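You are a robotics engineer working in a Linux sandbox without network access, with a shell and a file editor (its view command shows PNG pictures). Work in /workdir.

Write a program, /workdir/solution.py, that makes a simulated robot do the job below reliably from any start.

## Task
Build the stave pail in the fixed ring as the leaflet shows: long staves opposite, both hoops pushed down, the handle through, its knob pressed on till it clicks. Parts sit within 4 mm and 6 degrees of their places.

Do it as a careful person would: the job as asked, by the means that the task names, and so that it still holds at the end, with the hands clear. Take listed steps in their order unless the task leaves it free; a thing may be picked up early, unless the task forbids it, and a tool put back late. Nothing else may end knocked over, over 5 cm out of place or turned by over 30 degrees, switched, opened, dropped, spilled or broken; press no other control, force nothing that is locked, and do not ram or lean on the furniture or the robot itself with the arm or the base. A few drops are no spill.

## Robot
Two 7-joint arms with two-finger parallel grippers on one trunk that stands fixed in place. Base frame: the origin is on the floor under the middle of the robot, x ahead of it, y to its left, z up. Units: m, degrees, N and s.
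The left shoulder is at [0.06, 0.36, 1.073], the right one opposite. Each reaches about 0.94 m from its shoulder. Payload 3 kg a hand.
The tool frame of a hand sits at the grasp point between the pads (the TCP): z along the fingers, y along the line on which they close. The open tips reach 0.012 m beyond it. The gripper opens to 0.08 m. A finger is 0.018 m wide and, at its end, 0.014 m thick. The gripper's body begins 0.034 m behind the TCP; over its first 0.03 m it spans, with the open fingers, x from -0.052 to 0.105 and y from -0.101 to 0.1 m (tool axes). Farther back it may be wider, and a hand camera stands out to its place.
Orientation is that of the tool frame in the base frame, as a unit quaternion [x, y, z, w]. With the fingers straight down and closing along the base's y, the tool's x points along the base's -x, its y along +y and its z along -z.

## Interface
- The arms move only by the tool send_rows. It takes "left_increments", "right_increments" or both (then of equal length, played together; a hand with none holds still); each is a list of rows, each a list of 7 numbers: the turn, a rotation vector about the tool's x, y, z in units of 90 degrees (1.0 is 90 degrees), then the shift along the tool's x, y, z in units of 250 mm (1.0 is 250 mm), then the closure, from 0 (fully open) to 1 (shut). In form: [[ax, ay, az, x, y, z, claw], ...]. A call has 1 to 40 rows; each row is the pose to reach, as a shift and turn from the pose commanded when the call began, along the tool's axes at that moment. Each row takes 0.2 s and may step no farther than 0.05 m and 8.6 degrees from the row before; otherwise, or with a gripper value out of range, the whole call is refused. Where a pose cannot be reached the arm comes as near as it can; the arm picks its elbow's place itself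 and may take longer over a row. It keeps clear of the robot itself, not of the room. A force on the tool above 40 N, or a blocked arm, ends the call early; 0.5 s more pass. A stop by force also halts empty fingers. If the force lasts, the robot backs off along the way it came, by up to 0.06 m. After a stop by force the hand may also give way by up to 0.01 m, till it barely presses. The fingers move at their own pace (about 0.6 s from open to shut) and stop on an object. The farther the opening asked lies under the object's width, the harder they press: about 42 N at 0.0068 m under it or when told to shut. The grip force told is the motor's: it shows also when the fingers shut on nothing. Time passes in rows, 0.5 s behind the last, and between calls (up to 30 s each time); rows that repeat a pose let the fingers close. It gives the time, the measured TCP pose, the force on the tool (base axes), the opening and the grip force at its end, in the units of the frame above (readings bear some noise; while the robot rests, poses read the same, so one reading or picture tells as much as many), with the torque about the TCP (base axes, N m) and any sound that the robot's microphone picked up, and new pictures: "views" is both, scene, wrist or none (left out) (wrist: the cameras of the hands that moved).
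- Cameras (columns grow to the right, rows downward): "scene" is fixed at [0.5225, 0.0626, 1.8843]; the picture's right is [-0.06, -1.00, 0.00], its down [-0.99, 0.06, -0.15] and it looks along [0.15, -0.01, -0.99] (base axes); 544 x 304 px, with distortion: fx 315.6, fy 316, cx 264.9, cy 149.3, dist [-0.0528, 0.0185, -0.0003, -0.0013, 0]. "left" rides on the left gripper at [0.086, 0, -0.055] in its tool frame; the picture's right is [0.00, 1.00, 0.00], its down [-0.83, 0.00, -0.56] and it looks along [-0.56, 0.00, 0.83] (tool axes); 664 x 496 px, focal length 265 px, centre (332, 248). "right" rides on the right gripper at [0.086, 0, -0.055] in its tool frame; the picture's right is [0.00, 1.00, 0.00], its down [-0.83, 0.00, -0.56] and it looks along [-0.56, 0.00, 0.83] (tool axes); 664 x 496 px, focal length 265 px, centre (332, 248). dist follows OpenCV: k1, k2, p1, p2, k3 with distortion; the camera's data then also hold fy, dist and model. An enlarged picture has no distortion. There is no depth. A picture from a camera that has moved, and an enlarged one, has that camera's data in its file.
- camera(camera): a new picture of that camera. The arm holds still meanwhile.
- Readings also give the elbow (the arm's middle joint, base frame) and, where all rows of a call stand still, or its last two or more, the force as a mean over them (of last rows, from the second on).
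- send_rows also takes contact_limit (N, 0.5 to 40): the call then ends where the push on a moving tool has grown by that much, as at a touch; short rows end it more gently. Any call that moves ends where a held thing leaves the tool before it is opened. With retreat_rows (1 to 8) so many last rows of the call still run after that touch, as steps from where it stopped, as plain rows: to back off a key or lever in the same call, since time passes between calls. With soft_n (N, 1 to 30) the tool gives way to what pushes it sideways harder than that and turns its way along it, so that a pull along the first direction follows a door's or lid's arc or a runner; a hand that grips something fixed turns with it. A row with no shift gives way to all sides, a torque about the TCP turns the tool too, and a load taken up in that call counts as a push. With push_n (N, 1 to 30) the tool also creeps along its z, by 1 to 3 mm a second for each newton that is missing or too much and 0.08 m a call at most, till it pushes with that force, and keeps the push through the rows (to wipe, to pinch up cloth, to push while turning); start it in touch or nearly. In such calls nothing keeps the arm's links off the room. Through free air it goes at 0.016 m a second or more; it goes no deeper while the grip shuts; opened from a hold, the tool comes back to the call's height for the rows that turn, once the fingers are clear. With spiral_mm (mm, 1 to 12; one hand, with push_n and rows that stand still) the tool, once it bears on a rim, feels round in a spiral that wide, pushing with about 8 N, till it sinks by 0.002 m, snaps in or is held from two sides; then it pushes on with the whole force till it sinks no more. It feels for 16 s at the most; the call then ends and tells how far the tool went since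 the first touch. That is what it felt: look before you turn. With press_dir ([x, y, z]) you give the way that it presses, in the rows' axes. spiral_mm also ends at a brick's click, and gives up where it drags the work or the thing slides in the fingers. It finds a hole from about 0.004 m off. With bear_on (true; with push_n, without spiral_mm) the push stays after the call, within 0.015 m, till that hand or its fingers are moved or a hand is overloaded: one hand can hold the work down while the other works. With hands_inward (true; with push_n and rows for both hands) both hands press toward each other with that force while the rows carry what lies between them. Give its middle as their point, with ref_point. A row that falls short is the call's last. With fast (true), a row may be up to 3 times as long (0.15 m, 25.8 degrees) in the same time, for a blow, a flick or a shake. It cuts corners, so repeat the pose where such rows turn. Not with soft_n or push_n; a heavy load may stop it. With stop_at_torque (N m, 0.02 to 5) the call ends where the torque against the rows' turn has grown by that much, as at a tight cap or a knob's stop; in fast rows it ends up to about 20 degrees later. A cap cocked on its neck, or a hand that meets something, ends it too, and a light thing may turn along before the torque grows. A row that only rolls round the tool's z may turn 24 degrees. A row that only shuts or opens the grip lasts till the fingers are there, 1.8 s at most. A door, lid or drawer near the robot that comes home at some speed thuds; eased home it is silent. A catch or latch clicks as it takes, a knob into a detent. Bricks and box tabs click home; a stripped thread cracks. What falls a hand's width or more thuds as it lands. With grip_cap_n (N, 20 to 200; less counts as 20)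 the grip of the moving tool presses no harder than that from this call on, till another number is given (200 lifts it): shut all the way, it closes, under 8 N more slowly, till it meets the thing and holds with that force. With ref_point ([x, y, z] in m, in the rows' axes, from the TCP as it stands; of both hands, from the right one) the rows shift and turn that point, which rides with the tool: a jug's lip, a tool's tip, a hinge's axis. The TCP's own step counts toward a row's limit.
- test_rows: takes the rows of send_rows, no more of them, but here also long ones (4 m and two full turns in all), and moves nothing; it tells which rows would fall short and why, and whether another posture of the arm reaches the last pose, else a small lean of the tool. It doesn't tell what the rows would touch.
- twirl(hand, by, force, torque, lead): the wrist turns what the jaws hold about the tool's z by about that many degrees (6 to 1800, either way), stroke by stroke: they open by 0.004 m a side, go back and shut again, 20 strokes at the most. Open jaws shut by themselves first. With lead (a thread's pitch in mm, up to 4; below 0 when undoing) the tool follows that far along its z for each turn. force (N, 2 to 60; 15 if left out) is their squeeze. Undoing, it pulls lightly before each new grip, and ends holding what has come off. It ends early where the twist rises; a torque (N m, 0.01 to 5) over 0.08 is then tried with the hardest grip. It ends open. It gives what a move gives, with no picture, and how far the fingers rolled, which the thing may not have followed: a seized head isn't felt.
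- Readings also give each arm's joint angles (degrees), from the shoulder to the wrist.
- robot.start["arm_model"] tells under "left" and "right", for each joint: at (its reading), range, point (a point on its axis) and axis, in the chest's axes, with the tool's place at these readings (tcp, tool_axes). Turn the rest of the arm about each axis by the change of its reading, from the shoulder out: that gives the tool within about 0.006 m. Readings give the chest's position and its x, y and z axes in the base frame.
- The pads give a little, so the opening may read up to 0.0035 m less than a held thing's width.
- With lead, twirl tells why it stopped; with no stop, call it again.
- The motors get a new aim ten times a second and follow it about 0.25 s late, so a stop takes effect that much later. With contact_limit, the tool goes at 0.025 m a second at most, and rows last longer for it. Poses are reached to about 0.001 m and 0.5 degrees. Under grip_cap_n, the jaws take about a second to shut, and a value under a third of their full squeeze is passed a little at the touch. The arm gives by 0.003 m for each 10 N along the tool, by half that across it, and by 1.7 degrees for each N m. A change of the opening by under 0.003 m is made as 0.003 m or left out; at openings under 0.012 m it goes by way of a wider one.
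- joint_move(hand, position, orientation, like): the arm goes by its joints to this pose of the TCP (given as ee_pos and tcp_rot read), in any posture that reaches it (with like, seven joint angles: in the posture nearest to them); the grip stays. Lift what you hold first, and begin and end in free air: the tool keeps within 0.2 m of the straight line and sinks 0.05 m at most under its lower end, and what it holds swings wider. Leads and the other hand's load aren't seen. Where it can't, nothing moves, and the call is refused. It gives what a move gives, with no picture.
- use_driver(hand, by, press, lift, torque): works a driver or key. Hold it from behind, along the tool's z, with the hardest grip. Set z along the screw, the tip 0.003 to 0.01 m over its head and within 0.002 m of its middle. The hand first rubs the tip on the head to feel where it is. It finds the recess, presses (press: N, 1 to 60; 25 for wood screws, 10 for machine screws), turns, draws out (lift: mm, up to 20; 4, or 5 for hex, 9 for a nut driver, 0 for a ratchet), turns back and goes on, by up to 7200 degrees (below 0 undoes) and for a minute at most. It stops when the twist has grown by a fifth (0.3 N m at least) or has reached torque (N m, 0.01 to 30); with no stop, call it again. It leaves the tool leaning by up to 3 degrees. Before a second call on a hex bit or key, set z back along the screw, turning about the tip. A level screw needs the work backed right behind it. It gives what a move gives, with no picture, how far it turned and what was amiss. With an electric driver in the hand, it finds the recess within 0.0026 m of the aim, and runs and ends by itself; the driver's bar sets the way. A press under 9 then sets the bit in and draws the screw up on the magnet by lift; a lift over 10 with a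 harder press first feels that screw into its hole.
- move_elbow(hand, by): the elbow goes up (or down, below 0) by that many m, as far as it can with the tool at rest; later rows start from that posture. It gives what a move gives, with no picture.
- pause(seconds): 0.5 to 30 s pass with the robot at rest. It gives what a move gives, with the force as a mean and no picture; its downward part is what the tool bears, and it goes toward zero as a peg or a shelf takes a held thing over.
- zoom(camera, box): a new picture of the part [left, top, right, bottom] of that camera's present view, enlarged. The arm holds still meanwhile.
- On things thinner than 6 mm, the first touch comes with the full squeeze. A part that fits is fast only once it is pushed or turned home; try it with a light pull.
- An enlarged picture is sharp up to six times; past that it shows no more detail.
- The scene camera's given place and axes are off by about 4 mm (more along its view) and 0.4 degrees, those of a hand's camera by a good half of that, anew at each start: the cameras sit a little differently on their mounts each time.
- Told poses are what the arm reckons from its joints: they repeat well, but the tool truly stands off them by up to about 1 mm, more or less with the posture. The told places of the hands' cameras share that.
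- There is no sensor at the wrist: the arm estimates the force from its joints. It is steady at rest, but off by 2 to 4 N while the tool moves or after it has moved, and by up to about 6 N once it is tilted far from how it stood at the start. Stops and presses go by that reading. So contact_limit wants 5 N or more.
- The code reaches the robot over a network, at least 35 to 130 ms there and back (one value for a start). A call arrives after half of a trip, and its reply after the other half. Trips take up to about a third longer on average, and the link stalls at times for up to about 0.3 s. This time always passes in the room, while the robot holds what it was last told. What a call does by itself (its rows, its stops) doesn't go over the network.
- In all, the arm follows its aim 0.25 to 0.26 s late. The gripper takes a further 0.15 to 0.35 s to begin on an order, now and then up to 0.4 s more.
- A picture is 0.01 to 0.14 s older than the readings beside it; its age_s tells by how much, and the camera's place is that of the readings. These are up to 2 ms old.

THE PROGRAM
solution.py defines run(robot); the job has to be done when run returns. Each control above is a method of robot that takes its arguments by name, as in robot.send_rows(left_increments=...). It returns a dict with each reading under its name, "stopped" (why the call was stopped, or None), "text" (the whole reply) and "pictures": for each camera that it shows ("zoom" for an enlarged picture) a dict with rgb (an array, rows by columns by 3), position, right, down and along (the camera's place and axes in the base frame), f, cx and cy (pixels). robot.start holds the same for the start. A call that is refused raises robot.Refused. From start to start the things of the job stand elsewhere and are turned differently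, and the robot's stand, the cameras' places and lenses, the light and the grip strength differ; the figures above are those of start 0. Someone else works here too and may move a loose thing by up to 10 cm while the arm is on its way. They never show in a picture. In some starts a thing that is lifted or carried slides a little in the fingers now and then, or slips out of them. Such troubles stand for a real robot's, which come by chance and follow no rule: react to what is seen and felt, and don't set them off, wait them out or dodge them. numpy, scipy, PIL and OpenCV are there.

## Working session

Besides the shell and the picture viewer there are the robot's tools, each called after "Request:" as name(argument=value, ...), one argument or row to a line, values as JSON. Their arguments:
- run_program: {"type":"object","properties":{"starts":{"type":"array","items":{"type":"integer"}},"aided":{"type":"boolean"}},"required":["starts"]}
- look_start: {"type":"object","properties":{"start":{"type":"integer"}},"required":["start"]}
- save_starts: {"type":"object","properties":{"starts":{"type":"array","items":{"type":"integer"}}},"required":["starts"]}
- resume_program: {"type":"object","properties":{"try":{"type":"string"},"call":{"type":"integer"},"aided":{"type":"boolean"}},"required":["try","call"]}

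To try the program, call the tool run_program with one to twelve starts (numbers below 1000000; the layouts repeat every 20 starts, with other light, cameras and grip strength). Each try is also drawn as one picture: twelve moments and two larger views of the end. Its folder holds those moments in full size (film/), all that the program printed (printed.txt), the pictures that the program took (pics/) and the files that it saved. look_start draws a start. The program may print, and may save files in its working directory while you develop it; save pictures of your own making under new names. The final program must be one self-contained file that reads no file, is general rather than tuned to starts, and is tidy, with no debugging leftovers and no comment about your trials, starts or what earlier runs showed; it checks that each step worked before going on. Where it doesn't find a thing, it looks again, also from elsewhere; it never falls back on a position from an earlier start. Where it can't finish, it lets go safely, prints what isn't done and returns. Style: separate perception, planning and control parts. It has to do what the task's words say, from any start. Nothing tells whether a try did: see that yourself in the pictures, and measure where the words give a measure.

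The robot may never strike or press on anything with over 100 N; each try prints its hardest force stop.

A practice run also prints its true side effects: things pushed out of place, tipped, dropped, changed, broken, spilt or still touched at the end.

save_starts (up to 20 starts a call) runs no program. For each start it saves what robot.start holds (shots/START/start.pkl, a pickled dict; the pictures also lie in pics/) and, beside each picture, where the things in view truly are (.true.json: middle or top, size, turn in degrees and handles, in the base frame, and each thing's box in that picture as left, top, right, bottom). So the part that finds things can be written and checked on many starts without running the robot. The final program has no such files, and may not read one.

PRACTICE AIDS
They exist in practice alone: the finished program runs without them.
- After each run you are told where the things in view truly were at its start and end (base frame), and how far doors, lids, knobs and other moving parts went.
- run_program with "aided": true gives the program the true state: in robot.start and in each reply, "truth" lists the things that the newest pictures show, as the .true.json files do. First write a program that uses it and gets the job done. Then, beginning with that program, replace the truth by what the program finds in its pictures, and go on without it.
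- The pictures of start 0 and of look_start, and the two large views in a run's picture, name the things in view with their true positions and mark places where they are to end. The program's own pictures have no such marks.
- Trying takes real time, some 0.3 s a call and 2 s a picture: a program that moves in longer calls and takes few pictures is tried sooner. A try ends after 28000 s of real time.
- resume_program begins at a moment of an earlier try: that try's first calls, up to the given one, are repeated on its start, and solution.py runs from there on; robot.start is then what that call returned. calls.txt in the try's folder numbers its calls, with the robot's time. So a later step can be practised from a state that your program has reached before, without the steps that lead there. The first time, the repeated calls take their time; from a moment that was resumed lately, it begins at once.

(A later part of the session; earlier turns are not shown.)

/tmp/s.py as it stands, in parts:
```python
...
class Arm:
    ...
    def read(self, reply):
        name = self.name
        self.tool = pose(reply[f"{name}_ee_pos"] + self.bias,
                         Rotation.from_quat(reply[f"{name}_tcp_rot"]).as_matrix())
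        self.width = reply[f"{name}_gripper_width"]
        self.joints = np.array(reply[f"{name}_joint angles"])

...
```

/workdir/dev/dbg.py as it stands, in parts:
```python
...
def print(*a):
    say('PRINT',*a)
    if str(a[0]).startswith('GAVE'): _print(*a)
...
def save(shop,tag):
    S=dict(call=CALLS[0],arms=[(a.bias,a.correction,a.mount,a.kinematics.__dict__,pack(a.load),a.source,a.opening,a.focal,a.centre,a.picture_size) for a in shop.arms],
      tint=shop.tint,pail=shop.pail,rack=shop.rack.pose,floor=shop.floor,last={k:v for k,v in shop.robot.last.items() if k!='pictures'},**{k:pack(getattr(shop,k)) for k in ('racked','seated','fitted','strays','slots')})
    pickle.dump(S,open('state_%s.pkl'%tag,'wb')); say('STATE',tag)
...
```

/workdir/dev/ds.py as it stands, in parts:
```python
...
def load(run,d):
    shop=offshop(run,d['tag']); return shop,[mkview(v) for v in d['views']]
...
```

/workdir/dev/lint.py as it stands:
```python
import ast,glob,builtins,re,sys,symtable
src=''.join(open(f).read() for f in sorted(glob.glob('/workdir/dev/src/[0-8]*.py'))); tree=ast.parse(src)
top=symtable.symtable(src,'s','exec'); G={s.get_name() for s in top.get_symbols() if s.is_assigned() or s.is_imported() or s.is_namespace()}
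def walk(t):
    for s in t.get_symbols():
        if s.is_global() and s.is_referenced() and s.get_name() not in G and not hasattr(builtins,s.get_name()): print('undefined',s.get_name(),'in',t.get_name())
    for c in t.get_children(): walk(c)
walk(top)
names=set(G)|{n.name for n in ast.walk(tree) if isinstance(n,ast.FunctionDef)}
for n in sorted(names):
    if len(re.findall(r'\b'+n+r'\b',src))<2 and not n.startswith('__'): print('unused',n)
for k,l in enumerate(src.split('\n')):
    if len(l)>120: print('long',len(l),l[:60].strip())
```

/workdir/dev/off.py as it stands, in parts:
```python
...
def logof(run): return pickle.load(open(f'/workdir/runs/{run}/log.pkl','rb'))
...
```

```bash
cd /workdir; cat dev/src/74_handlework.py; cat dev/dbg.py; cat dev/m1.py dev/m4.py dev/off.py dev/lib.py dev/b.sh dev/r.sh
```

```text
# ======================================================================================
# The job: the handle and its knob
# ======================================================================================

class HandleWork:
    """The left hand puts the handle through, and holds it while the right presses the knob on."""

    WIDTHS = (0.017, 0.025)
    PLAY, PRESS_STEP, SAG = 0.0017, 0.0015, 0.001

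    def __init__(self, shop):
        self.shop = shop
        self.uprights = self.crowns = self.entry = self.exit = self.axis = None

    def measure_holes(self):
        shop, views = self.shop, []
        self.uprights = sorted((stave for stave in shop.seated if stave.shape is LONG_STAVE),
                               key=lambda stave: -stave.middle[1])
        self.crowns = np.concatenate([stave.cloud[stave.shape.cloud[:, 2] > SHORT_HEIGHT]
                                      for stave in self.uprights])
        for arm, leans in ((shop.right, ((1.0, -0.8), (1.5, 1.2))), (shop.left, ((1.0, 0.8), (0.1, 0)))):
            shop.park(shop.other(arm))
            views += shop.views_of(arm, self.crowns.mean(axis=0), 0.22, leans, self.crowns)
        for stave in self.uprights:
            others = shop.bodies(stave)
            stave.pose = fit(views, stave, [0.001, 0.002, 0.0005, 1, 1, 1.5], others, FOOT).pose
            if support(views, stave, others) < LEAST_SUPPORT:
                raise Trouble("the long staves cannot be made out")
        self.entry, self.exit = (outward(stave.pose, [outer_radius(HOLE_HEIGHT), 0, HOLE_HEIGHT])
                                 for stave in self.uprights)
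        self.axis = unit(self.entry - self.exit)

    # ---------------------------------------------------------------- the handle

    def put_through(self):
        shop, arm = self.shop, self.shop.left
        for _ in range(ATTEMPTS):
            self.measure_holes()
            goals = rolled_goals(self.entry - (ROD_LENGTH - self.PLAY) * self.axis, self.axis, ROD_LENGTH + 0.012)
            shop.fetch(arm, HANDLE, lambda body: round_grips(body, shop.table_height), goals,
                       ROUND_OPENING, self.WIDTHS)
            try:
                self.thread(arm, goals)
                return
            except Trouble as trouble:
                print(f"Putting the handle through: {trouble}")
                self.draw_out(arm)
                shop.park(shop.right)
                shop.put_back(arm, ROUND_OPENING)
        raise Trouble("the handle could not be put through")

    def thread(self, arm, goals):
        """Goes in by stages, aiming anew before each hole and seeing that the pail has not been pushed."""
        shop = self.shop
        before, home = shop.choose_goal(arm, goals, ROUND_OPENING)
        shop.travel(arm, arm.holding(shifted(before, 0.02 * self.axis)))
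        shop.keep_out = outward(arm.holding(home), arm.cloud())
        self.watch()
        shop.keep_out = np.zeros((0, 3))
        across = np.linalg.norm(self.entry - self.exit)
        offset = self.sight(arm)
        for depth in (-0.008, 0.012, across / 2, across - 0.02, across - 0.004, ROD_LENGTH - self.PLAY):
            wanted = pose(self.entry - depth * self.axis, home[:3, :3])
            for _ in range(3):
                tool = shifted(arm.holding(wanted), offset)
                if arm.feel(line(arm.tool, tool, 0.004, 1)):
                    raise Trouble("the handle meets something")
                arm.settle(tool)
                offset = self.sight(arm)
                if apart(shifted(arm.held().pose, -offset), wanted)[0] < 0.0008:
                    break

    def watch(self):
        """The right hand's camera looks at the handle's way from the side."""
        return self.shop.view(self.shop.right, self.entry, 0.35 * Z - X, 0.25, 0, self.crowns, self.axis)

    def sight(self, arm):
        """Sees where the held handle is as against the long staves, with both hands' cameras.

        Returns by how much the arm's told place is off here.
        """
        shop = self.shop
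        around = np.concatenate([self.crowns, arm.held().cloud])
        views = [arm.look(around), shop.other(arm).look(around)]
        others = [*shop.bodies(), arm.held()]
        offsets = [register(view, self.uprights, others) for view in views]
        if any(np.linalg.norm(offset) > 0.003 for offset in offsets):
            raise Trouble("the pail has been pushed")
        load = refind_held(views, shifted(arm.tool, -offsets[0]), arm.load, shop.bodies())
        if not load:
            raise Trouble("the handle cannot be made out")
        arm.load = load
        return offsets[0]

    def draw_out(self, arm):
        self.shop.keep_out = np.zeros((0, 3))
        depth = dot(self.entry - arm.held().pose[:3, 3], self.axis) if arm.load else -1
        if depth > -0.015:
            arm.move(shifted(arm.tool, (depth + 0.02) * self.axis), 0.006)

    # ---------------------------------------------------------------- the knob

    def fit_knob(self):
        shop = self.shop
        try:
            self.bring_knob(shop.right)
            self.release(shop.right)
        finally:
            self.release(shop.left)

    def release(self, arm):
        self.shop.fitted.append(arm.held())
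        arm.grip(ROUND_OPENING)
        arm.load = None
        arm.move(backed(arm.tool, 0.04), 0.008)

    def bring_knob(self, arm):
        shop = self.shop
        handle = shop.left.held()
        goals = rolled_goals(outward(handle.pose, KNOB_DEPTH * Z), -handle.pose[:3, 2], KNOB_DEPTH + 0.03)
        for _ in range(ATTEMPTS):
            shop.fetch(arm, KNOB, lambda body: round_grips(body, shop.table_height), goals,
                       ROUND_OPENING, self.WIDTHS)
            try:
                self.put_knob_on(arm, goals)
                return
            except Trouble as trouble:
                print(f"Putting the knob on: {trouble}")
                shop.put_back(arm, ROUND_OPENING)
        raise Trouble("the knob could not be put on")

    def put_knob_on(self, arm, goals):
        shop = self.shop
        far, home = shop.choose_goal(arm, goals, ROUND_OPENING)
        shop.travel(arm, arm.holding(far))
        way = -home[:3, 2]
        side = np.cross(way, Z)
        for aside in self.SAG * Z + 0.002 * np.array([0 * Z, -Z, Z, side, -side]):
            tool = arm.holding(shifted(home, -(KNOB_DEPTH + 0.01) * way))
            for gap in (0.01, 0.004):
                arm.move(tool, 0.008)
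                arm.settle(tool)
                tool = arm.holding(shifted(self.aim_knob(arm, home), aside - (KNOB_DEPTH + gap) * way))
            arm.settle(tool)
            if self.press(arm, way, 0.004) or self.is_fast(arm, tool):
                return
            print("The knob has not clicked; trying again")
        arm.move(arm.holding(far), 0.008)
        raise Trouble("the knob does not click")

    def aim_knob(self, arm, home):
        """The knob's pose when it is home, in the places that its own arm tells."""
        shop = self.shop
        handle, upright = shop.left.held(), self.uprights[1]
        view = arm.look(np.concatenate([arm.held().cloud, padded(handle.pose[:3, 3], 0.03)]))
        arm.load = refind_held([view], arm.tool, arm.load, [*shop.bodies(), handle]) or arm.load
        offset = register(view, [upright], [*shop.bodies(), handle, arm.held()])
        handle = fit([view], handle, [0.0007, 0.0007, 0.002, 0, 0, 0], [*shop.bodies(), arm.held()])
        return pose(outward(handle.pose, KNOB_DEPTH * Z) + offset, home[:3, :3])

    def press(self, arm, way, gap):
        """Presses the knob on while the other hand holds the handle against it. Tells whether it clicked.

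        The arms give under the load. How far they have given is the measure of the force, and
        both are steered back against it so that the pail bears nothing.
        """
        shop, holder = self.shop, self.shop.other(arm)
        starts = {hand: hand.tool[:3, 3] for hand in shop.arms}
        sent = {hand: np.zeros(3) for hand in shop.arms}
        gone, given = dict(sent), 0.0
        while True:
            steps = {arm: self.PRESS_STEP * way - 0.7 * (gone[arm] - dot(gone[arm], way) * way),
                     holder: -0.7 * gone[holder] - (given > 0.001) * 0.6 * self.PRESS_STEP * way}
            reply = shift_together(shop.robot, steps)
            sent = {hand: sent[hand] + steps[hand] for hand in steps}
            gone = {hand: hand.tool[:3, 3] - starts[hand] for hand in steps}
            closed, given = dot(gone[arm] - gone[holder], way), dot(sent[arm] - gone[arm], way)
            clicked = "snap" in reply["text"] or "click" in reply["text"]
            if (clicked or reply["stopped"] or closed > gap + KNOB_DEPTH + 0.006
                    or given > (0.003 if closed < gap + 0.003 else 0.019)):
                break
        if not reply["stopped"]:
            shift_together(shop.robot, {arm: closed * way - sent[arm], holder: -sent[holder]})
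        return clicked

    @staticmethod
    def is_fast(arm, off):
        """Tries to draw the knob off with a light pull, and tells whether it holds."""
        home = arm.tool
        held = arm.feel(line(home, off, 0.002), 8)
        if held:
            arm.move(home, 0.002)
        return held

    def check(self):
        """Sees that the handle lies through both holes, with its knob all the way on."""
        shop = self.shop
        knob, handle = shop.fitted[-2:]
        shop.park(shop.left)
        self.watch()
        view = shop.right.look(np.concatenate([self.crowns, handle.cloud, knob.cloud]))
        register(view, self.uprights, shop.bodies())
        for body in (handle, knob):
            body.pose = fit([view], body, [0.001, 0.001, 0.004, 0.5, 0.5, 0], shop.bodies(body), reach=0.005).pose
            if support([view], body, shop.bodies(body)) < LEAST_SUPPORT:
                raise Trouble("the handle and its knob are not where they were let go")
        if abs(inward(handle.pose, knob.pose[:3, 3])[2] - KNOB_DEPTH) > 0.003:
            raise Trouble("the knob is not all the way on")




import pickle,sys,time as _time
np.set_printoptions(precision=1,suppress=True,linewidth=200)
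LOG=[]; CALLS=[0]; QUIET=open('dbg.txt','w'); G=globals()
MUTE=[False]
def say(*a):
    if not MUTE[0] or a[0] in('PRINT','    STOP'): _print('[%d]'%CALLS[0],*a,file=QUIET,flush=True)
_print=print
def print(*a):
    say('PRINT',*a)
    if str(a[0]).startswith('GAVE'): _print(*a)
class Spy:
    def __init__(s,r): s._r=r; s.start=r.start; s.Refused=r.Refused; s.truth=r.start.get('truth'); s.pic=None; s.last=None
    def __getattr__(s,n):
        f=getattr(s._r,n)
        def g(**kw):
            CALLS[0]+=1; r=f(**kw)
            if r.get('pictures'): s.truth=r.get('truth'); s.pic=list(r['pictures'].values())[0]
            if 'time' in r: s.last=r
            for l in r['text'].split('\n'):
                if 'heard' in l or 'out of reach' in l: say('   ',l[:150])
            if r.get('stopped'): say('    STOP',r['stopped'][:70],r['left_wrist_force'],r['right_wrist_force'])
            if 'left_increments' in kw and 'right_increments' in kw: say('   both',*(np.array(r[k])*f for k,f in(('left_ee_pos',1e3),('right_ee_pos',1e3),('left_wrist_force',1),('right_wrist_force',1))))
            return r
        return g
def nm(shape): return next((k for k,v in G.items() if v is shape),None)
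def near(truth,body):
    key={'SHO':'short','LON':'long','BRO':'broad','NAR':'narrow','HAN':'pail handle','KNO':'knob'}[nm(body.shape)[:3]]
    truth=[t for t in truth or [] if key in t['name']]
    if not truth: return ''
    t=min(truth,key=lambda t:np.linalg.norm(np.array(t['centre'])-body.middle))
    return 'vs truth %s tilt %s/%.1f'%((body.middle-t['centre']+OFF)*1e3,t['tilt'],angle(body.pose[:3,2],Z))
OFF=np.zeros(3)
def pack(x):
    if isinstance(x,list): return [pack(y) for y in x]
    if isinstance(x,Body): return (nm(x.shape),x.pose)
    return nm(x) if isinstance(x,Shape) else x
def spy(robot):
    R=Spy(robot); look=Arm.look
    def look2(s,around=None):
        v=look(s,around); pic=dict(R.pic); pic['rgb']=cv2.imencode('.jpg',np.ascontiguousarray(pic['rgb'],np.uint8),[1,97])[1]
        v.rec=dict(pic=pic,cam=v.pose,tool=s.tool,width=s.width,truth=R.truth,call=CALLS[0],arm=s.name); return v
    Arm.look=look2
    def wrap(name,show):
        f=G[name]
        def g(views,*a):
            a0=[pack(x) for x in a]; r=f(views,*a); t=[x for v in views for x in v.rec.get('truth') or []]
            for v in views: v.rec['cam']=v.pose
            LOG.append(dict(fn=name,views=[v.rec for v in views],args=a0,out=r and r.pose))
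            out='NONE' if r is None else show(r,views,t,*a)
            if out: say(name[7:],out)
            return r
        G[name]=g
    def st(r,views,t,shape,place,others,*a):
        l,s,f=stance(r,place); return 'lean %.1f sway %.1f foot %s sup %.2f %s'%(l,s,f*1e3,support(views,r,others),near(t,r))
    def se(r,views,t,stave,place,others):
        l,s,f=stance(r,place); sup=support(views,r,others)
        if abs(l)>1.5 or abs(s)>1.5 or np.abs(f).max()>.002 or sup<.6: return '%.0f '%azimuth(place[:3,0])+st(r,views,t,0,place,others)
    def hd(r,views,t,tool,load,others):
        b=Body(r.shape,tool@r.pose); d=r.pose@inverse(load.pose)
        return '%s shift %s turn %s sup %.2f %s'%(nm(r.shape)[:3],d[:3,3]*1e3,np.degrees(Rotation.from_matrix(d[:3,:3]).as_rotvec()),support(views,b,others),near(t,b))
    def ot(r,views,t,*a): return '%s %s sup %.2f %s'%(nm(r.shape),r.middle*1e3,support(views,r,a[-1]),near(t,r))
    wrap('refind_racked',st); wrap('refind_seated',se); wrap('refind_held',hd); wrap('refind_resting',ot); wrap('refind_hoop',ot)
    frs=G['find_racked_staves']
    def frs2(views,rack):
        e=dict(fn='frs',views=[v.rec for v in views],args=[rack.pose],out=None); LOG.append(e); r=frs(views,rack); e['out']=pack(r)
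        say('rack',rack.middle*1e3,' '.join('%.0f,%.0f:%.2f'%(*b.middle[:2]*1e3,support(views,b,[rack,*all_but(r,b)])) for b in r)); return r
    G['find_racked_staves']=frs2
    fp=G['footprints']
    def fp2(view,tint,variants,count=3,known=()):
        r=fp(view,tint,variants,count,known); LOG.append(dict(fn='fp',views=[view.rec],args=[tint,nm(variants[0].shape),pack(list(known))],out=pack(r)))
        say('footprints',nm(variants[0].shape),[tuple(int(x) for x in b.middle*1e3) for b in r]); return r
    G['footprints']=fp2
    reg=G['register']
    def reg2(v,l,o): r=reg(v,l,o); say('reg',v.rec['arm'][0],r*1e3,*['%.2f'%support([v],b,o) for b in l]); return r
    G['register']=reg2
    return R
def dump(): pickle.dump(LOG,open('log.pkl','wb'))
def save(shop,tag):
    S=dict(call=CALLS[0],arms=[(a.bias,a.correction,a.mount,a.kinematics.__dict__,pack(a.load),a.source,a.opening,a.focal,a.centre,a.picture_size) for a in shop.arms],
      tint=shop.tint,pail=shop.pail,rack=shop.rack.pose,floor=shop.floor,last={k:v for k,v in shop.robot.last.items() if k!='pictures'},**{k:pack(getattr(shop,k)) for k in ('racked','seated','fitted','strays','slots')})
    pickle.dump(S,open('state_%s.pkl'%tag,'wb')); say('STATE',tag)
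def restore(R,path):
    S=pickle.load(open(path,'rb')); B=lambda x: x and Body(G[x[0]],x[1]); shop=Workshop.__new__(Workshop); shop.robot=R; arms=[]; CALLS[0]=S['call']; R.last=S['last']
    for name,t in zip(('left','right'),S['arms']):
        a=Arm.__new__(Arm); a.robot,a.name=R,name; a.kinematics=Kinematics.__new__(Kinematics)
        a.bias,a.correction,a.mount,a.kinematics.__dict__,l,a.source,a.opening,a.focal,a.centre,a.picture_size=t; a.load=B(l); a.read(S['last']); arms.append(a)
    shop.left,shop.right=shop.arms=tuple(arms); shop.tint,shop.floor,shop.rack=S['tint'],S['floor'],Body(RACK,S['rack']); shop.set_pail(S['pail']); shop.keep_out=np.zeros((0,3))
    for k in ('racked','seated','fitted','strays','slots'): setattr(shop,k,[B(x) for x in S.get(k,S['racked'] if k=='slots' else [])])
    OFF[:]=np.array([.81,.1,.755])-shop.pail[:3,3]
    return shop
def report(R,tag,C=np.array([.81,.1])):
    out=[]
    for t in R.truth or []:
        c=np.array(t['centre']); d=c[:2]-C
        if np.linalg.norm(d)<.13 and t['name']!='pail bottom':
            if 'stave' in t['name']: out.append('%s%.0f r%.0f z%.0f t%d'%(t['name'][0],np.degrees(np.arctan2(d[1],d[0])),np.linalg.norm(d)*1e3,t['foot_top_z'][0]*1e3-755,t['tilt']))
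            else: out.append('%s %s t%d'%(t['name'],t['centre'],t['tilt']))
    say(tag,' | '.join(out))
def job(robot,first=0,path=None,last=9,leave=True):
    R=spy(robot); t=_time.time(); shop=restore(R,path) if path else Workshop(R)
    seat,insp=StaveWork.seat,StaveWork.inspect
    def seat2(s,place): say('=== seat',round(azimuth(place.pose[:3,0]))); save(shop,'s%d'%len(shop.seated)); return seat(s,place)
    rev,pp,ex=Stock.review,Stock.plan_pickup,Racking.exchange
    def rev2(s):
        n=len(LOG); MUTE[0]=True; t=_time.time()
        try: rev(s)
        finally: MUTE[0]=False
        T=[x for v in LOG[n]['views'] for x in v.get('truth') or []]; del LOG[n+1:]
        say('REVIEW racked',len(shop.racked),'seated',len(shop.seated),'strays',['%s %s %s'%(nm(b.shape)[0],b.middle*1e3,near(T,b)) for b in shop.strays],'missing',s.missing(LONG_STAVE),s.missing(SHORT_STAVE),round(_time.time()-t)); save(shop,'r%d'%CALLS[0])
    def pp2(s,b):
        t=_time.time(); r=pp(s,b); say('PICKUP',b.middle*1e3,'out',b.pose[:3,0]*10,'up',b.pose[:3,2]*10,r and (r[0].name,round(r[1].cost*1e3,1),'edge' if on_edges(r[1].grip) else 'face',r[1].grip[:3,3]*1e3,r[1].tool[:3,2]*10,r[1].opening),round(_time.time()-t)); save(shop,'p%d'%CALLS[0]); return r
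    Stock.review,Stock.plan_pickup=rev2,pp2
    def insp2(s,arm,lim): insp(s,arm,lim); report(R,'   ->')
    StaveWork.seat,StaveWork.inspect=seat2,insp2
    steps=steps_of(shop)
    try:
        for k in range(first,min(last+1,len(steps))):
            say('######## step',k,steps[k][0])
            if k==6 and first==6: steps[k][1].__self__.__dict__.update(restore_handle(shop))
            steps[k][1]()
            if k==0: OFF[:]=np.array([.81,.1,.755])-shop.pail[:3,3]; say('survey',shop.pail[:3,3]*1e3,shop.right.bias*1e3)
            report(R,'   =>'); save(shop,str(k))
    except (Trouble,robot.Refused) as e:
        import traceback; print('GAVE UP',k,e); say(traceback.format_exc()); save(shop,'fail')
    finally: dump()
    if leave: shop.leave()
def restore_handle(shop):
    u=sorted((b for b in shop.seated if b.shape is LONG_STAVE),key=lambda b:-b.middle[1]); a,b=(outward(x.pose,[outer_radius(HOLE_HEIGHT),0,HOLE_HEIGHT]) for x in u)
    return dict(uprights=u,crowns=np.concatenate([x.cloud[x.shape.cloud[:,2]>SHORT_HEIGHT] for x in u]),entry=a,exit=b,axis=unit(a-b))
def rejoin(robot,path):
    R=spy(robot); shop=restore(R,path)
    for a in shop.arms: a.read(robot.start)
    return R,shop
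def shot(v,name): cv2.imwrite(name,cv2.imdecode(v.rec['pic']['rgb'],1)[...,::-1])
def run(robot): job(robot)
def release(shop,arm,route,k):
    part=(route+[route[-1]]*4)[:k+4]
    while apart(arm.tool,part[-1])[1]>150 or len(part)>40: arm.follow(part[:3]); part=part[3:]; k-=3
    rows=arm.rows(part); op=arm.width+.008
    for r in rows[max(k-1,0):]: r[6]=1-op/FULL_OPENING
    say('DROP',nm(arm.load.shape),'foot',outward(part[min(k+1,len(part)-1)]@arm.load.pose,FOOT)*1e3-[0,0,748])
    arm.read(shop.robot.send_rows(**{arm.name+'_increments':rows})); arm.load=None; arm.opening=op; arm.grip(op); raise Slipped('dropped')
def inject(robot,p_long=.4,p_short=.25,most=3,lift=.3):
    rng=np.random.default_rng(int(robot.start['pictures']['left']['rgb'].sum())%99991); travel,pick=Workshop.travel,Stock.pick; todo=[]; count=[0]
    def pick2(s,arm,stave,grip):
        pick(s,arm,stave,grip)
        if count[0]<most and rng.random()<(p_long if stave.shape is LONG_STAVE else p_short):
            count[0]+=1
            if rng.random()<lift:
                s.shop.racked.append(stave); release(s.shop,arm,[arm.tool],0)
            todo.append(arm)
    def travel2(shop,arm,goal,opening=None):
        if arm in todo:
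            todo.clear(); shop.get_clear(arm); route=shop.router(arm).route(arm.tool,arm.twist,goal); release(shop,arm,route,rng.integers(0,len(route)))
        travel(shop,arm,goal,opening)
    Stock.pick,Workshop.travel=pick2,travel2
def run(robot): inject(robot); StaveWork.MISHAPS=7; job(robot,last=1)
exec(open('/workdir/dev/lib.py').read())
import os
os.makedirs('/tmp/off',exist_ok=True); os.chdir('/tmp/off'); exec(open('/workdir/dev/dbg.py').read()); os.chdir('/workdir'); print=_print
np.set_printoptions(precision=3)
class NoRobot:
    Refused=KeyError
def offshop(run,tag): return restore(NoRobot(),f'/workdir/runs/{run}/state_{tag}.pkl')
def logof(run): return pickle.load(open(f'/workdir/runs/{run}/log.pkl','rb'))
def B(x): return Body(G[x[0]],x[1])
import glob,pickle,sys,time,json
exec(''.join(open(f).read() for f in sorted(glob.glob('/workdir/dev/src/[0-9]*.py'))))
from PIL import Image
np.set_printoptions(precision=2,suppress=True,linewidth=200)
def data(n): return pickle.load(open(sorted(glob.glob(f'/workdir/runs/*_start{n}/data.pkl'))[-1],'rb'))
def mkview(d,corr=np.eye(4)):
    if d['pic']['rgb'].ndim<3: d['pic']['rgb']=cv2.imdecode(d['pic']['rgb'],1)
    corr=d['cam'] if 'cam' in d else camera_pose(d['pic'])@corr
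    v=View(d['pic'],corr,Body(finger_shape(d['width']),d['tool']) if 'tool' in d else None); v.rgb=d['pic']['rgb']; return v
def draw(v,bodies,others=(),k=1):
    im=cv2.cvtColor(v.lab,cv2.COLOR_Lab2RGB); im=cv2.resize((im*255).astype(np.uint8),None,fx=k,fy=k,interpolation=cv2.INTER_CUBIC)
    for b in bodies:
        i=v.edges_of(b,[o for o in [*bodies,*others] if o is not b])
        if len(i):
            for p in (v.normals_of(b,i)[0]+.5)*k-.5: cv2.circle(im,(int(p[0]*16),int(p[1]*16)),10,(255,0,255),-1,cv2.LINE_AA,4)
    return im
def sheet(ims,cols=2,w=None):
    if w: ims=[cv2.resize(i,(w,int(i.shape[0]*w/i.shape[1])),interpolation=cv2.INTER_AREA) for i in ims]
    H=max(i.shape[0] for i in ims); W=max(i.shape[1] for i in ims); out=np.zeros((H*((len(ims)+cols-1)//cols),W*cols,3),np.uint8)
    for k,i in enumerate(ims): out[k//cols*H:k//cols*H+i.shape[0],k%cols*W:k%cols*W+i.shape[1]]=i
    Image.fromarray(out).save('/workdir/pics/m.png')
PAIL=pose([.81,.1,.755])
def rackb(x,y): return Body(LONG_STAVE if x>.8 else SHORT_STAVE,pose([x+(0.0706 if x>.8 else 0.0728),y,0.748],turn(Z,180)))
def calibrated(D):
    out={}
    for arm in('left','right'):
        P,C=calibrate([mkview(d) for d in D['views'] if d['tag']=='cal' and d['arm']==arm],PAIL); out[arm]=(PAIL[:3,3]-P[:3,3],C)
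    def mk(d):
        b,C=out[d['arm']]; v=mkview(d,C); v.pose[:3,3]+=b; return v
    return mk
#!/bin/bash
cd /workdir; cat dev/src/[0-8]*.py dev/dbg.py "$@" > solution.py; python3 -c "import solution" && python3 -m pyflakes solution.py 2>/dev/null | head
#!/bin/bash
# r.sh run state first [last]
cd /workdir; p=/workdir/runs/$1/state_$2.pkl
echo "def run(robot): job(robot,$3,'$p',${4:-9})" > dev/m2.py; dev/b.sh dev/m2.py
python3 -c "import pickle;print('call',pickle.load(open('$p','rb'))['call'])"
```

```bash
cd /workdir; cp -r dev/src dev/src_065; cat dev/src/[0-8]*.py > solution.py; python3 dev/lint.py; python3 -c "import solution"
```

```text
long 121 for shape, places in ((LON
long 121 arm.follow(chained(arm.tool, [pressed, dragged],
```

Request:
run_program(
  starts=[73,74],
)

```text
start 73: the program ran to its end; ended at 1099 s after 661 calls; force stops 0; side effects: none; picture: runs/066_start73/film.png
truly, at the start (base frame, m): long stave middle [0.854, -0.263, 0.843], turned -180.0 degrees; short stave middle [0.785, -0.18, 0.81], turned -180.0 degrees; short stave middle [0.785, -0.097, 0.81], turned -180.0 degrees; short stave middle [0.717, -0.263, 0.81], turned -180.0 degrees; short stave middle [0.717, -0.18, 0.81], turned -180.0 degrees; long stave middle [0.854, -0.097, 0.843], turned -180.0 degrees; short stave middle [0.717, -0.097, 0.81], turned -180.0 degrees; short stave middle [0.649, -0.263, 0.81], turned -180.0 degrees; short stave middle [0.649, -0.18, 0.81], turned -180.0 degrees; short stave middle [0.649, -0.097, 0.81], turned -180.0 degrees; broad hoop middle [0.908, 0.359, 0.749], turned -100.0 degrees; narrow hoop middle [0.689, 0.442, 0.746], turned -87.0 degrees; pail handle middle [0.644, 0.134, 0.758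], turned 0.0 degrees; handle knob middle [0.694, 0.025, 0.75], turned 23.0 degrees; pail bottom middle [0.81, 0.1, 0.761], turned -90.0 degrees
truly, at the end (base frame, m): long stave middle [0.81, 0.029, 0.85], turned -90.0 degrees; short stave middle [0.74, 0.123, 0.817], turned 162.0 degrees; short stave middle [0.74, 0.078, 0.817], turned -162.0 degrees; short stave middle [0.768, 0.16, 0.817], turned 126.0 degrees; short stave middle [0.767, 0.042, 0.817], turned -126.0 degrees; long stave middle [0.811, 0.172, 0.85], turned 90.0 degrees; short stave middle [0.853, 0.041, 0.817], turned -55.0 degrees; short stave middle [0.855, 0.159, 0.817], turned 53.0 degrees; short stave middle [0.881, 0.122, 0.818], turned 17.0 degrees; short stave middle [0.88, 0.077, 0.817], turned -19.0 degrees; broad hoop middle [0.81, 0.102, 0.792], turned -121.0 degrees; narrow hoop middle [0.689, 0.442, 0.746], turned -87.0 degrees; pail handle middle [0.644, 0.134, 0.758], turned 0.0 degrees; handle knob middle [0.694, 0.025, 0.75], turned 23.0 degrees
The hoop is still 3 mm off its ledge
The hoop is still 3 mm off its ledge
The hoop is still 3 mm off its ledge
Stopping: the hoop does not go down. Not done: fitting the broad hoop, fitting the narrow hoop, setting the staves straight, putting the handle through, pressing the knob on, checking the staves, checking the handle.

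start 74: the program ran to its end; ended at 1513 s after 1087 calls; force stops 0; side effects: none; picture: runs/066_start74/film.png
truly, at the start (base frame, m): long stave middle [0.854, -0.263, 0.843], turned -180.0 degrees; short stave middle [0.785, -0.18, 0.81], turned -180.0 degrees; short stave middle [0.785, -0.097, 0.81], turned -180.0 degrees; short stave middle [0.717, -0.263, 0.81], turned -180.0 degrees; short stave middle [0.717, -0.18, 0.81], turned -180.0 degrees; long stave middle [0.854, -0.097, 0.843], turned -180.0 degrees; short stave middle [0.717, -0.097, 0.81], turned -180.0 degrees; short stave middle [0.649, -0.263, 0.81], turned -180.0 degrees; short stave middle [0.649, -0.18, 0.81], turned -180.0 degrees; short stave middle [0.649, -0.097, 0.81], turned -180.0 degrees; broad hoop middle [0.907, 0.306, 0.749], turned -90.0 degrees; narrow hoop middle [0.686, 0.427, 0.746], turned -81.0 degrees; pail handle middle [0.644, 0.134, 0.758], turned 0.0 degrees; handle knob middle [0.628, -0.012, 0.75], turned -5.0 degrees; pail bottom middle [0.81, 0.1, 0.761], turned -90.0 degrees
truly, at the end (base frame, m): long stave middle [0.811, 0.028, 0.85], turned -90.0 degrees; short stave middle [0.74, 0.122, 0.817], turned 162.0 degrees; short stave middle [0.768, 0.04, 0.817], turned -126.0 degrees; short stave middle [0.741, 0.077, 0.817], turned -162.0 degrees; short stave middle [0.767, 0.159, 0.817], turned 126.0 degrees; long stave middle [0.81, 0.172, 0.85], turned 91.0 degrees; short stave middle [0.88, 0.122, 0.817], turned 18.0 degrees; short stave middle [0.854, 0.159, 0.817], turned 54.0 degrees; short stave middle [0.881, 0.077, 0.817], turned -18.0 degrees; short stave middle [0.854, 0.041, 0.817], turned -54.0 degrees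; broad hoop middle [0.81, 0.1, 0.792], turned -111.0 degrees; narrow hoop middle [0.81, 0.1, 0.853], turned 118.0 degrees; pail handle middle [0.81, 0.104, 0.919], turned 0.0 degrees; handle knob middle [0.81, 0.016, 0.919], turned 0.0 degrees
Putting the handle through: the pail has been pushed
The pail is built.
```

```bash
cd /workdir; ls runs/066_start74 runs/066_start74/pics | head -20; ls runs/066_start74/pics | wc -l; grep -n "" runs/066_start74/calls.txt | sed -n '1,3p;$p' | cut -c1-200; cat dev/ev.sh dev/ed.py
```

```text
runs/066_start74:
calls.txt
film
film.png
pics
printed.txt
solution.py

runs/066_start74/pics:
000_left.json
000_left.png
000_right.json
000_right.png
000_scene.json
000_scene.png
010_left.json
010_left.png
016_zoom.json
016_zoom.png
022_zoom.json
378
1:1 1.4 s send_rows
2:2 2.3 s send_rows
3:3 3.2 s send_rows
1087:1087 1513.2 s send_rows
#!/bin/bash
for d in /workdir/runs/$1*; do echo "== $(basename $d)"; grep -E "DROP|REVIEW|PICKUP|PRINT|Error|heard" $d/dbg.txt | grep -v "mm high" | sed -e 's/Standing the staves: //; s/; looking them over//; s/PRINT //; s/  */ /g; s/vs truth/~/g' | grep -v -E "dropped|A stave has fallen" | cut -c1-${2:-190}; done
def sub(p,*pairs):
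    p='/workdir/dev/src/'+p; s=open(p).read()
    for a,b in pairs:
        if isinstance(a,tuple): i=s.index(a[0]); a=s[i:s.index(a[1],i)] if a[1] else s[i:]
        assert a in s,(p,a); s=s.replace(a,b)
    open(p,'w').write(s)
```

```bash
cd /workdir; grep -n -E "^\[(7[6-9][0-9]|8[0-3][0-9]|9[0-3][0-9])\]" runs/061_start44/dbg.txt | grep -E "reg|held|PRINT|STOP|step|=>" | cut -c1-170 | head -70
```

```text
122:[766] reg l [-0.8 -0.2  0.2] 0.55 0.00
123:[766] reg r [ 0.4 -0.1 -0.2] 0.83 0.86
124:[766] held HAN shift [-1.   0.4  0.8] turn [-0.1  0.8  0.1] sup 0.81 vs truth [0.3 0.  1.1] tilt 90/90.7
125:[772] reg l [-0.7 -0.3  0.2] 0.58 0.00
126:[772] reg r [ 0.3 -0.1 -0.1] 0.82 0.85
127:[772] held HAN shift [ 0.1 -0.5 -0.1] turn [ 0.1 -0.7 -0.1] sup 0.84 vs truth [ 0.4  0.8 -0.3] tilt 90/89.5
128:[778] reg l [-0.5 -0.2  0.1] 0.55 0.00
129:[778] reg r [ 0.4 -0.1 -0.2] 0.88 0.85
130:[778] held HAN shift [-0.1 -0.1 -0.2] turn [-0.1 -0.1  0.1] sup 0.83 vs truth [0.2 0.2 0.3] tilt 90/89.8
131:[784] reg l [-0.5  0.   0. ] 0.56 0.00
132:[784] reg r [ 0.3 -0.1 -0.2] 0.85 0.86
133:[784] held HAN shift [-0.2  0.1  0.4] turn [-0.   0.2 -0.1] sup 0.82 vs truth [0.6 0.7 0.4] tilt 90/90.2
134:[790] reg l [-0.7 -0.  -0.2] 0.58 0.00
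135:[790] reg r [ 0.2 -0.1 -0.1] 0.85 0.84
136:[790] held HAN shift [-0.2  0.2  0.1] turn [-0.1 -0.1 -0. ] sup 0.82 vs truth [ 0.6  0.1 -0.1] tilt 90/90.1
137:[796] reg l [-0.7 -0.2  0.1] 0.57 0.00
138:[796] reg r [-0.1  0.3  0. ] 0.74 0.83
139:[796] held HAN shift [ 0.4 -0.1 -0.1] turn [-0.1  0.2  0.1] sup 0.81 vs truth [ 0.2  0.  -0.3] tilt 90/89.7
140:[802] reg l [-0.4 -0.3 -0.8] 0.74 0.02
141:[802] reg r [0.1 0.1 0. ] 0.77 0.83
142:[802] held HAN shift [-0.6 -0.5  0.8] turn [-0.1  0.1  0.4] sup 0.82 vs truth [-0.6  0.5  0.2] tilt 90/89.9
143:[808] reg l [-0.8 -0.1 -0.6] 0.75 0.03
144:[808] reg r [ 0.3 -0.1 -0.1] 0.86 0.84
145:[808] held HAN shift [-0.2  0.3 -0.6] turn [-0.2  0.3  0.2] sup 0.78 vs truth [-0.5  0.9 -0.3] tilt 90/90.4
146:[814] reg l [-0.3  0.3 -0.5] 0.72 0.09
147:[814] reg r [-0.1  0.3  0.1] 0.77 0.85
148:[814] held HAN shift [ 0.3 -0.3  0. ] turn [ 0.3 -0.2 -0.5] sup 0.83 vs truth [ 0.5 -0.5 -0.2] tilt 90/89.8
149:[820] reg l [ 0.1  0.5 -0.7] 0.74 0.32
150:[820] reg r [-0.2  0.3  0.1] 0.82 0.85
151:[820] held HAN shift [-0.2  0.   0.1] turn [ 0.1 -0.1 -0. ] sup 0.75 vs truth [ 0.4 -0.3 -0.4] tilt 90/90.0
152:[826] reg l [-0.3  1.  -1.6] 0.66 0.44
153:[826] reg r [-3.1  0.8  1.2] 0.79 0.80
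154:[826] PRINT Putting the handle through: the pail has been pushed
159:[904] reg l [-0.9 -0.2  0.5] 0.58 0.00
160:[904] reg r [ 0.1 -0.2  0.1] 0.77 0.90
161:[904] held HAN shift [-1.3 -0.1  0.5] turn [-0.1  0.3  0.1] sup 0.82 vs truth [0.2 0.7 0.7] tilt 91/90.2
162:[909] reg l [-0.9 -0.2  0.4] 0.65 0.00
163:[909] reg r [ 0.  -0.2 -0.3] 0.76 0.86
164:[909] held HAN shift [-0.  -0.3  0.1] turn [ 0.1  0.  -0.1] sup 0.78 vs truth [0.3 0.8 0.8] tilt 91/90.0
165:[915] reg l [-1.4 -0.5  0.5] 0.69 0.00
166:[915] reg r [ 0.6 -0.9 -0.5] 0.52 0.86
167:[915] held HAN shift [ 0.1  0.1 -0.4] turn [ 0.  -0.4  0.1] sup 0.73 vs truth [0.9 0.9 0. ] tilt 90/89.6
168:[921] reg l [-1.4 -0.1  0.3] 0.72 0.00
169:[921] reg r [ 1.4 -0.8 -0.7] 0.81 0.87
170:[921] held HAN shift [-0.1  0.1  0.2] turn [ 0.1  0.  -0.1] sup 0.77 vs truth [ 0.8  0.5 -0.5] tilt 90/90.1
171:[927] reg l [-0.8 -0.2  0.9] 0.69 0.04
172:[927] reg r [ 2.4 -2.  -1.1] 0.71 0.79
173:[927] PRINT Putting the handle through: the pail has been pushed
```

```bash
cd /workdir; rm -f pics/m.png; cat > dev/t11.py <<'E'
exec(open('/workdir/dev/off.py').read())
L=logof('061_start44'); ims=[]
for e in L:
    if e['fn']=='refind_held' and 795<e['views'][0]['call']<930:
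        v=e['views'][1]; T=v['truth']
        b=e['args'][0]@e['out']
        print(v['call'],'tip',b[:3,3]*1e3,[ (t['name'][:6],t['centre'],t['yaw'],t['tilt']) for t in T if 'long' in t['name'] or 'handle' in t['name'] and 'knob' not in t['name']])
E
python3 dev/t11.py; ls runs/061_start44/pics | grep -E "^(81|82|92)" | grep png
```

```text
802 tip [810.86   99.048 919.07 ] [('long s', [0.81, 0.028, 0.85], -90.0, 0), ('long s', [0.81, 0.172, 0.85], 90.0, 0), ('pail h', [0.811, 0.19, 0.919], 1.0, 90)]
808 tip [810.26   99.482 921.419] [('long s', [0.81, 0.028, 0.85], -90.0, 0), ('long s', [0.81, 0.172, 0.85], 90.0, 0), ('pail h', [0.81, 0.19, 0.921], 1.0, 90)]
814 tip [812.087  98.108 919.612] [('long s', [0.81, 0.028, 0.85], -90.0, 0), ('long s', [0.81, 0.172, 0.85], 90.0, 0), ('pail h', [0.81, 0.19, 0.92], 1.0, 90)]
820 tip [810.246  47.285 919.65 ] [('long s', [0.81, 0.028, 0.85], -90.0, 0), ('long s', [0.81, 0.172, 0.85], 90.0, 0), ('pail h', [0.809, 0.139, 0.92], 0.0, 90)]
810_zoom.png
814_zoom.png
823_zoom.png
824_zoom.png
825_zoom.png
924_zoom.png
929_zoom.pngTraceback (most recent call last):
  File "/workdir/dev/t11.py", line 5, in <module>
    v=e['views'][1]; T=v['truth']
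      ~~~~~~~~~~^^^
IndexError: list index out of range
```

```bash
cd /workdir; rm -f pics/m.png; ls runs/061_start44/pics | grep png | tr '\n' ' ' | tail -c 900; echo; sed -n '815,835p' runs/061_start44/calls.txt | tr '\n' ';'; python3 - <<'E'
import json,glob
for f in sorted(glob.glob('/workdir/runs/061_start44/pics/8[12]*.json')):
    d=json.load(open(f)); print(f[-20:], str(d)[:100])
E
```

```text
ng 603_zoom.png 607_zoom.png 613_zoom.png 618_zoom.png 629_zoom.png 664_zoom.png 674_left.png 679_zoom.png 684_zoom.png 691_zoom.png 695_zoom.png 701_zoom.png 706_zoom.png 717_zoom.png 751_zoom.png 756_zoom.png 761_zoom.png 768_zoom.png 773_zoom.png 783_zoom.png 788_zoom.png 793_left.png 799_zoom.png 804_zoom.png 810_zoom.png 814_zoom.png 823_zoom.png 824_zoom.png 825_zoom.png 830_zoom.png 831_zoom.png 836_zoom.png 837_zoom.png 842_zoom.png 843_zoom.png 848_zoom.png 849_zoom.png 855_zoom.png 856_zoom.png 861_zoom.png 862_zoom.png 867_zoom.png 868_zoom.png 873_zoom.png 874_zoom.png 879_zoom.png 880_zoom.png 885_zoom.png 886_zoom.png 909_zoom.png 914_zoom.png 924_zoom.png 929_zoom.png 934_left.png 939_zoom.png 944_zoom.png 951_zoom.png 955_zoom.png 964_zoom.png 965_zoom.png 966_zoom.png 970_zoom.png 971_zoom.png 976_zoom.png 977_zoom.png 982_zoom.png 983_zoom.png 988_zoom.png 989_zoom.png 
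815 1242.8 s send_rows;816 1243.8 s send_rows;817 1244.8 s send_rows;818 1245.8 s send_rows;819 1246.0 s zoom;820 1246.1 s zoom;821 1248.2 s send_rows;822 1249.2 s send_rows;823 1250.2 s send_rows;824 1251.2 s send_rows;825 1251.3 s zoom;826 1251.5 s zoom;827 1257.6 s send_rows;828 1261.9 s send_rows;829 1262.9 s send_rows;830 1263.9 s send_rows;831 1264.9 s send_rows;832 1267.5 s send_rows;833 1268.5 s send_rows;834 1269.5 s send_rows;835 1270.5 s send_rows;4/pics/810_zoom.json {'position': [0.6449, 0.197, 0.9074], 'right': [-1.0, -0.0072, -0.0045], 'down': [-0.0062, 0.9816, -
4/pics/814_zoom.json {'position': [0.6447, 0.198, 0.9184], 'right': [-1.0, 0.0033, 0.0079], 'down': [0.0016, 0.9818, -0.1
4/pics/823_zoom.json {'position': [0.5766, 0.1652, 1.0119], 'right': [-0.0274, 0.9996, -0.0109], 'down': [0.3673, 0.0203,
4/pics/824_zoom.json {'position': [0.7942, 0.3572, 1.0181], 'right': [-0.9862, 0.0133, -0.1655], 'down': [0.0437, 0.9825,
4/pics/825_zoom.json {'position': [0.5766, 0.1652, 1.0119], 'right': [-0.0274, 0.9996, -0.0109], 'down': [0.3674, 0.0203,
```

```bash
cd /workdir; python3 - <<'E'
from PIL import Image
ims=[Image.open(f'runs/061_start44/pics/{n}_zoom.png') for n in (879,880,885,886)]
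w,h=ims[0].size; o=Image.new('RGB',(2*w,2*h))
for k,i in enumerate(ims): o.paste(i,(k%2*w,k//2*h))
o.save('pics/m.png'); print(o.size)
E
```

```text
(1328, 992)
```

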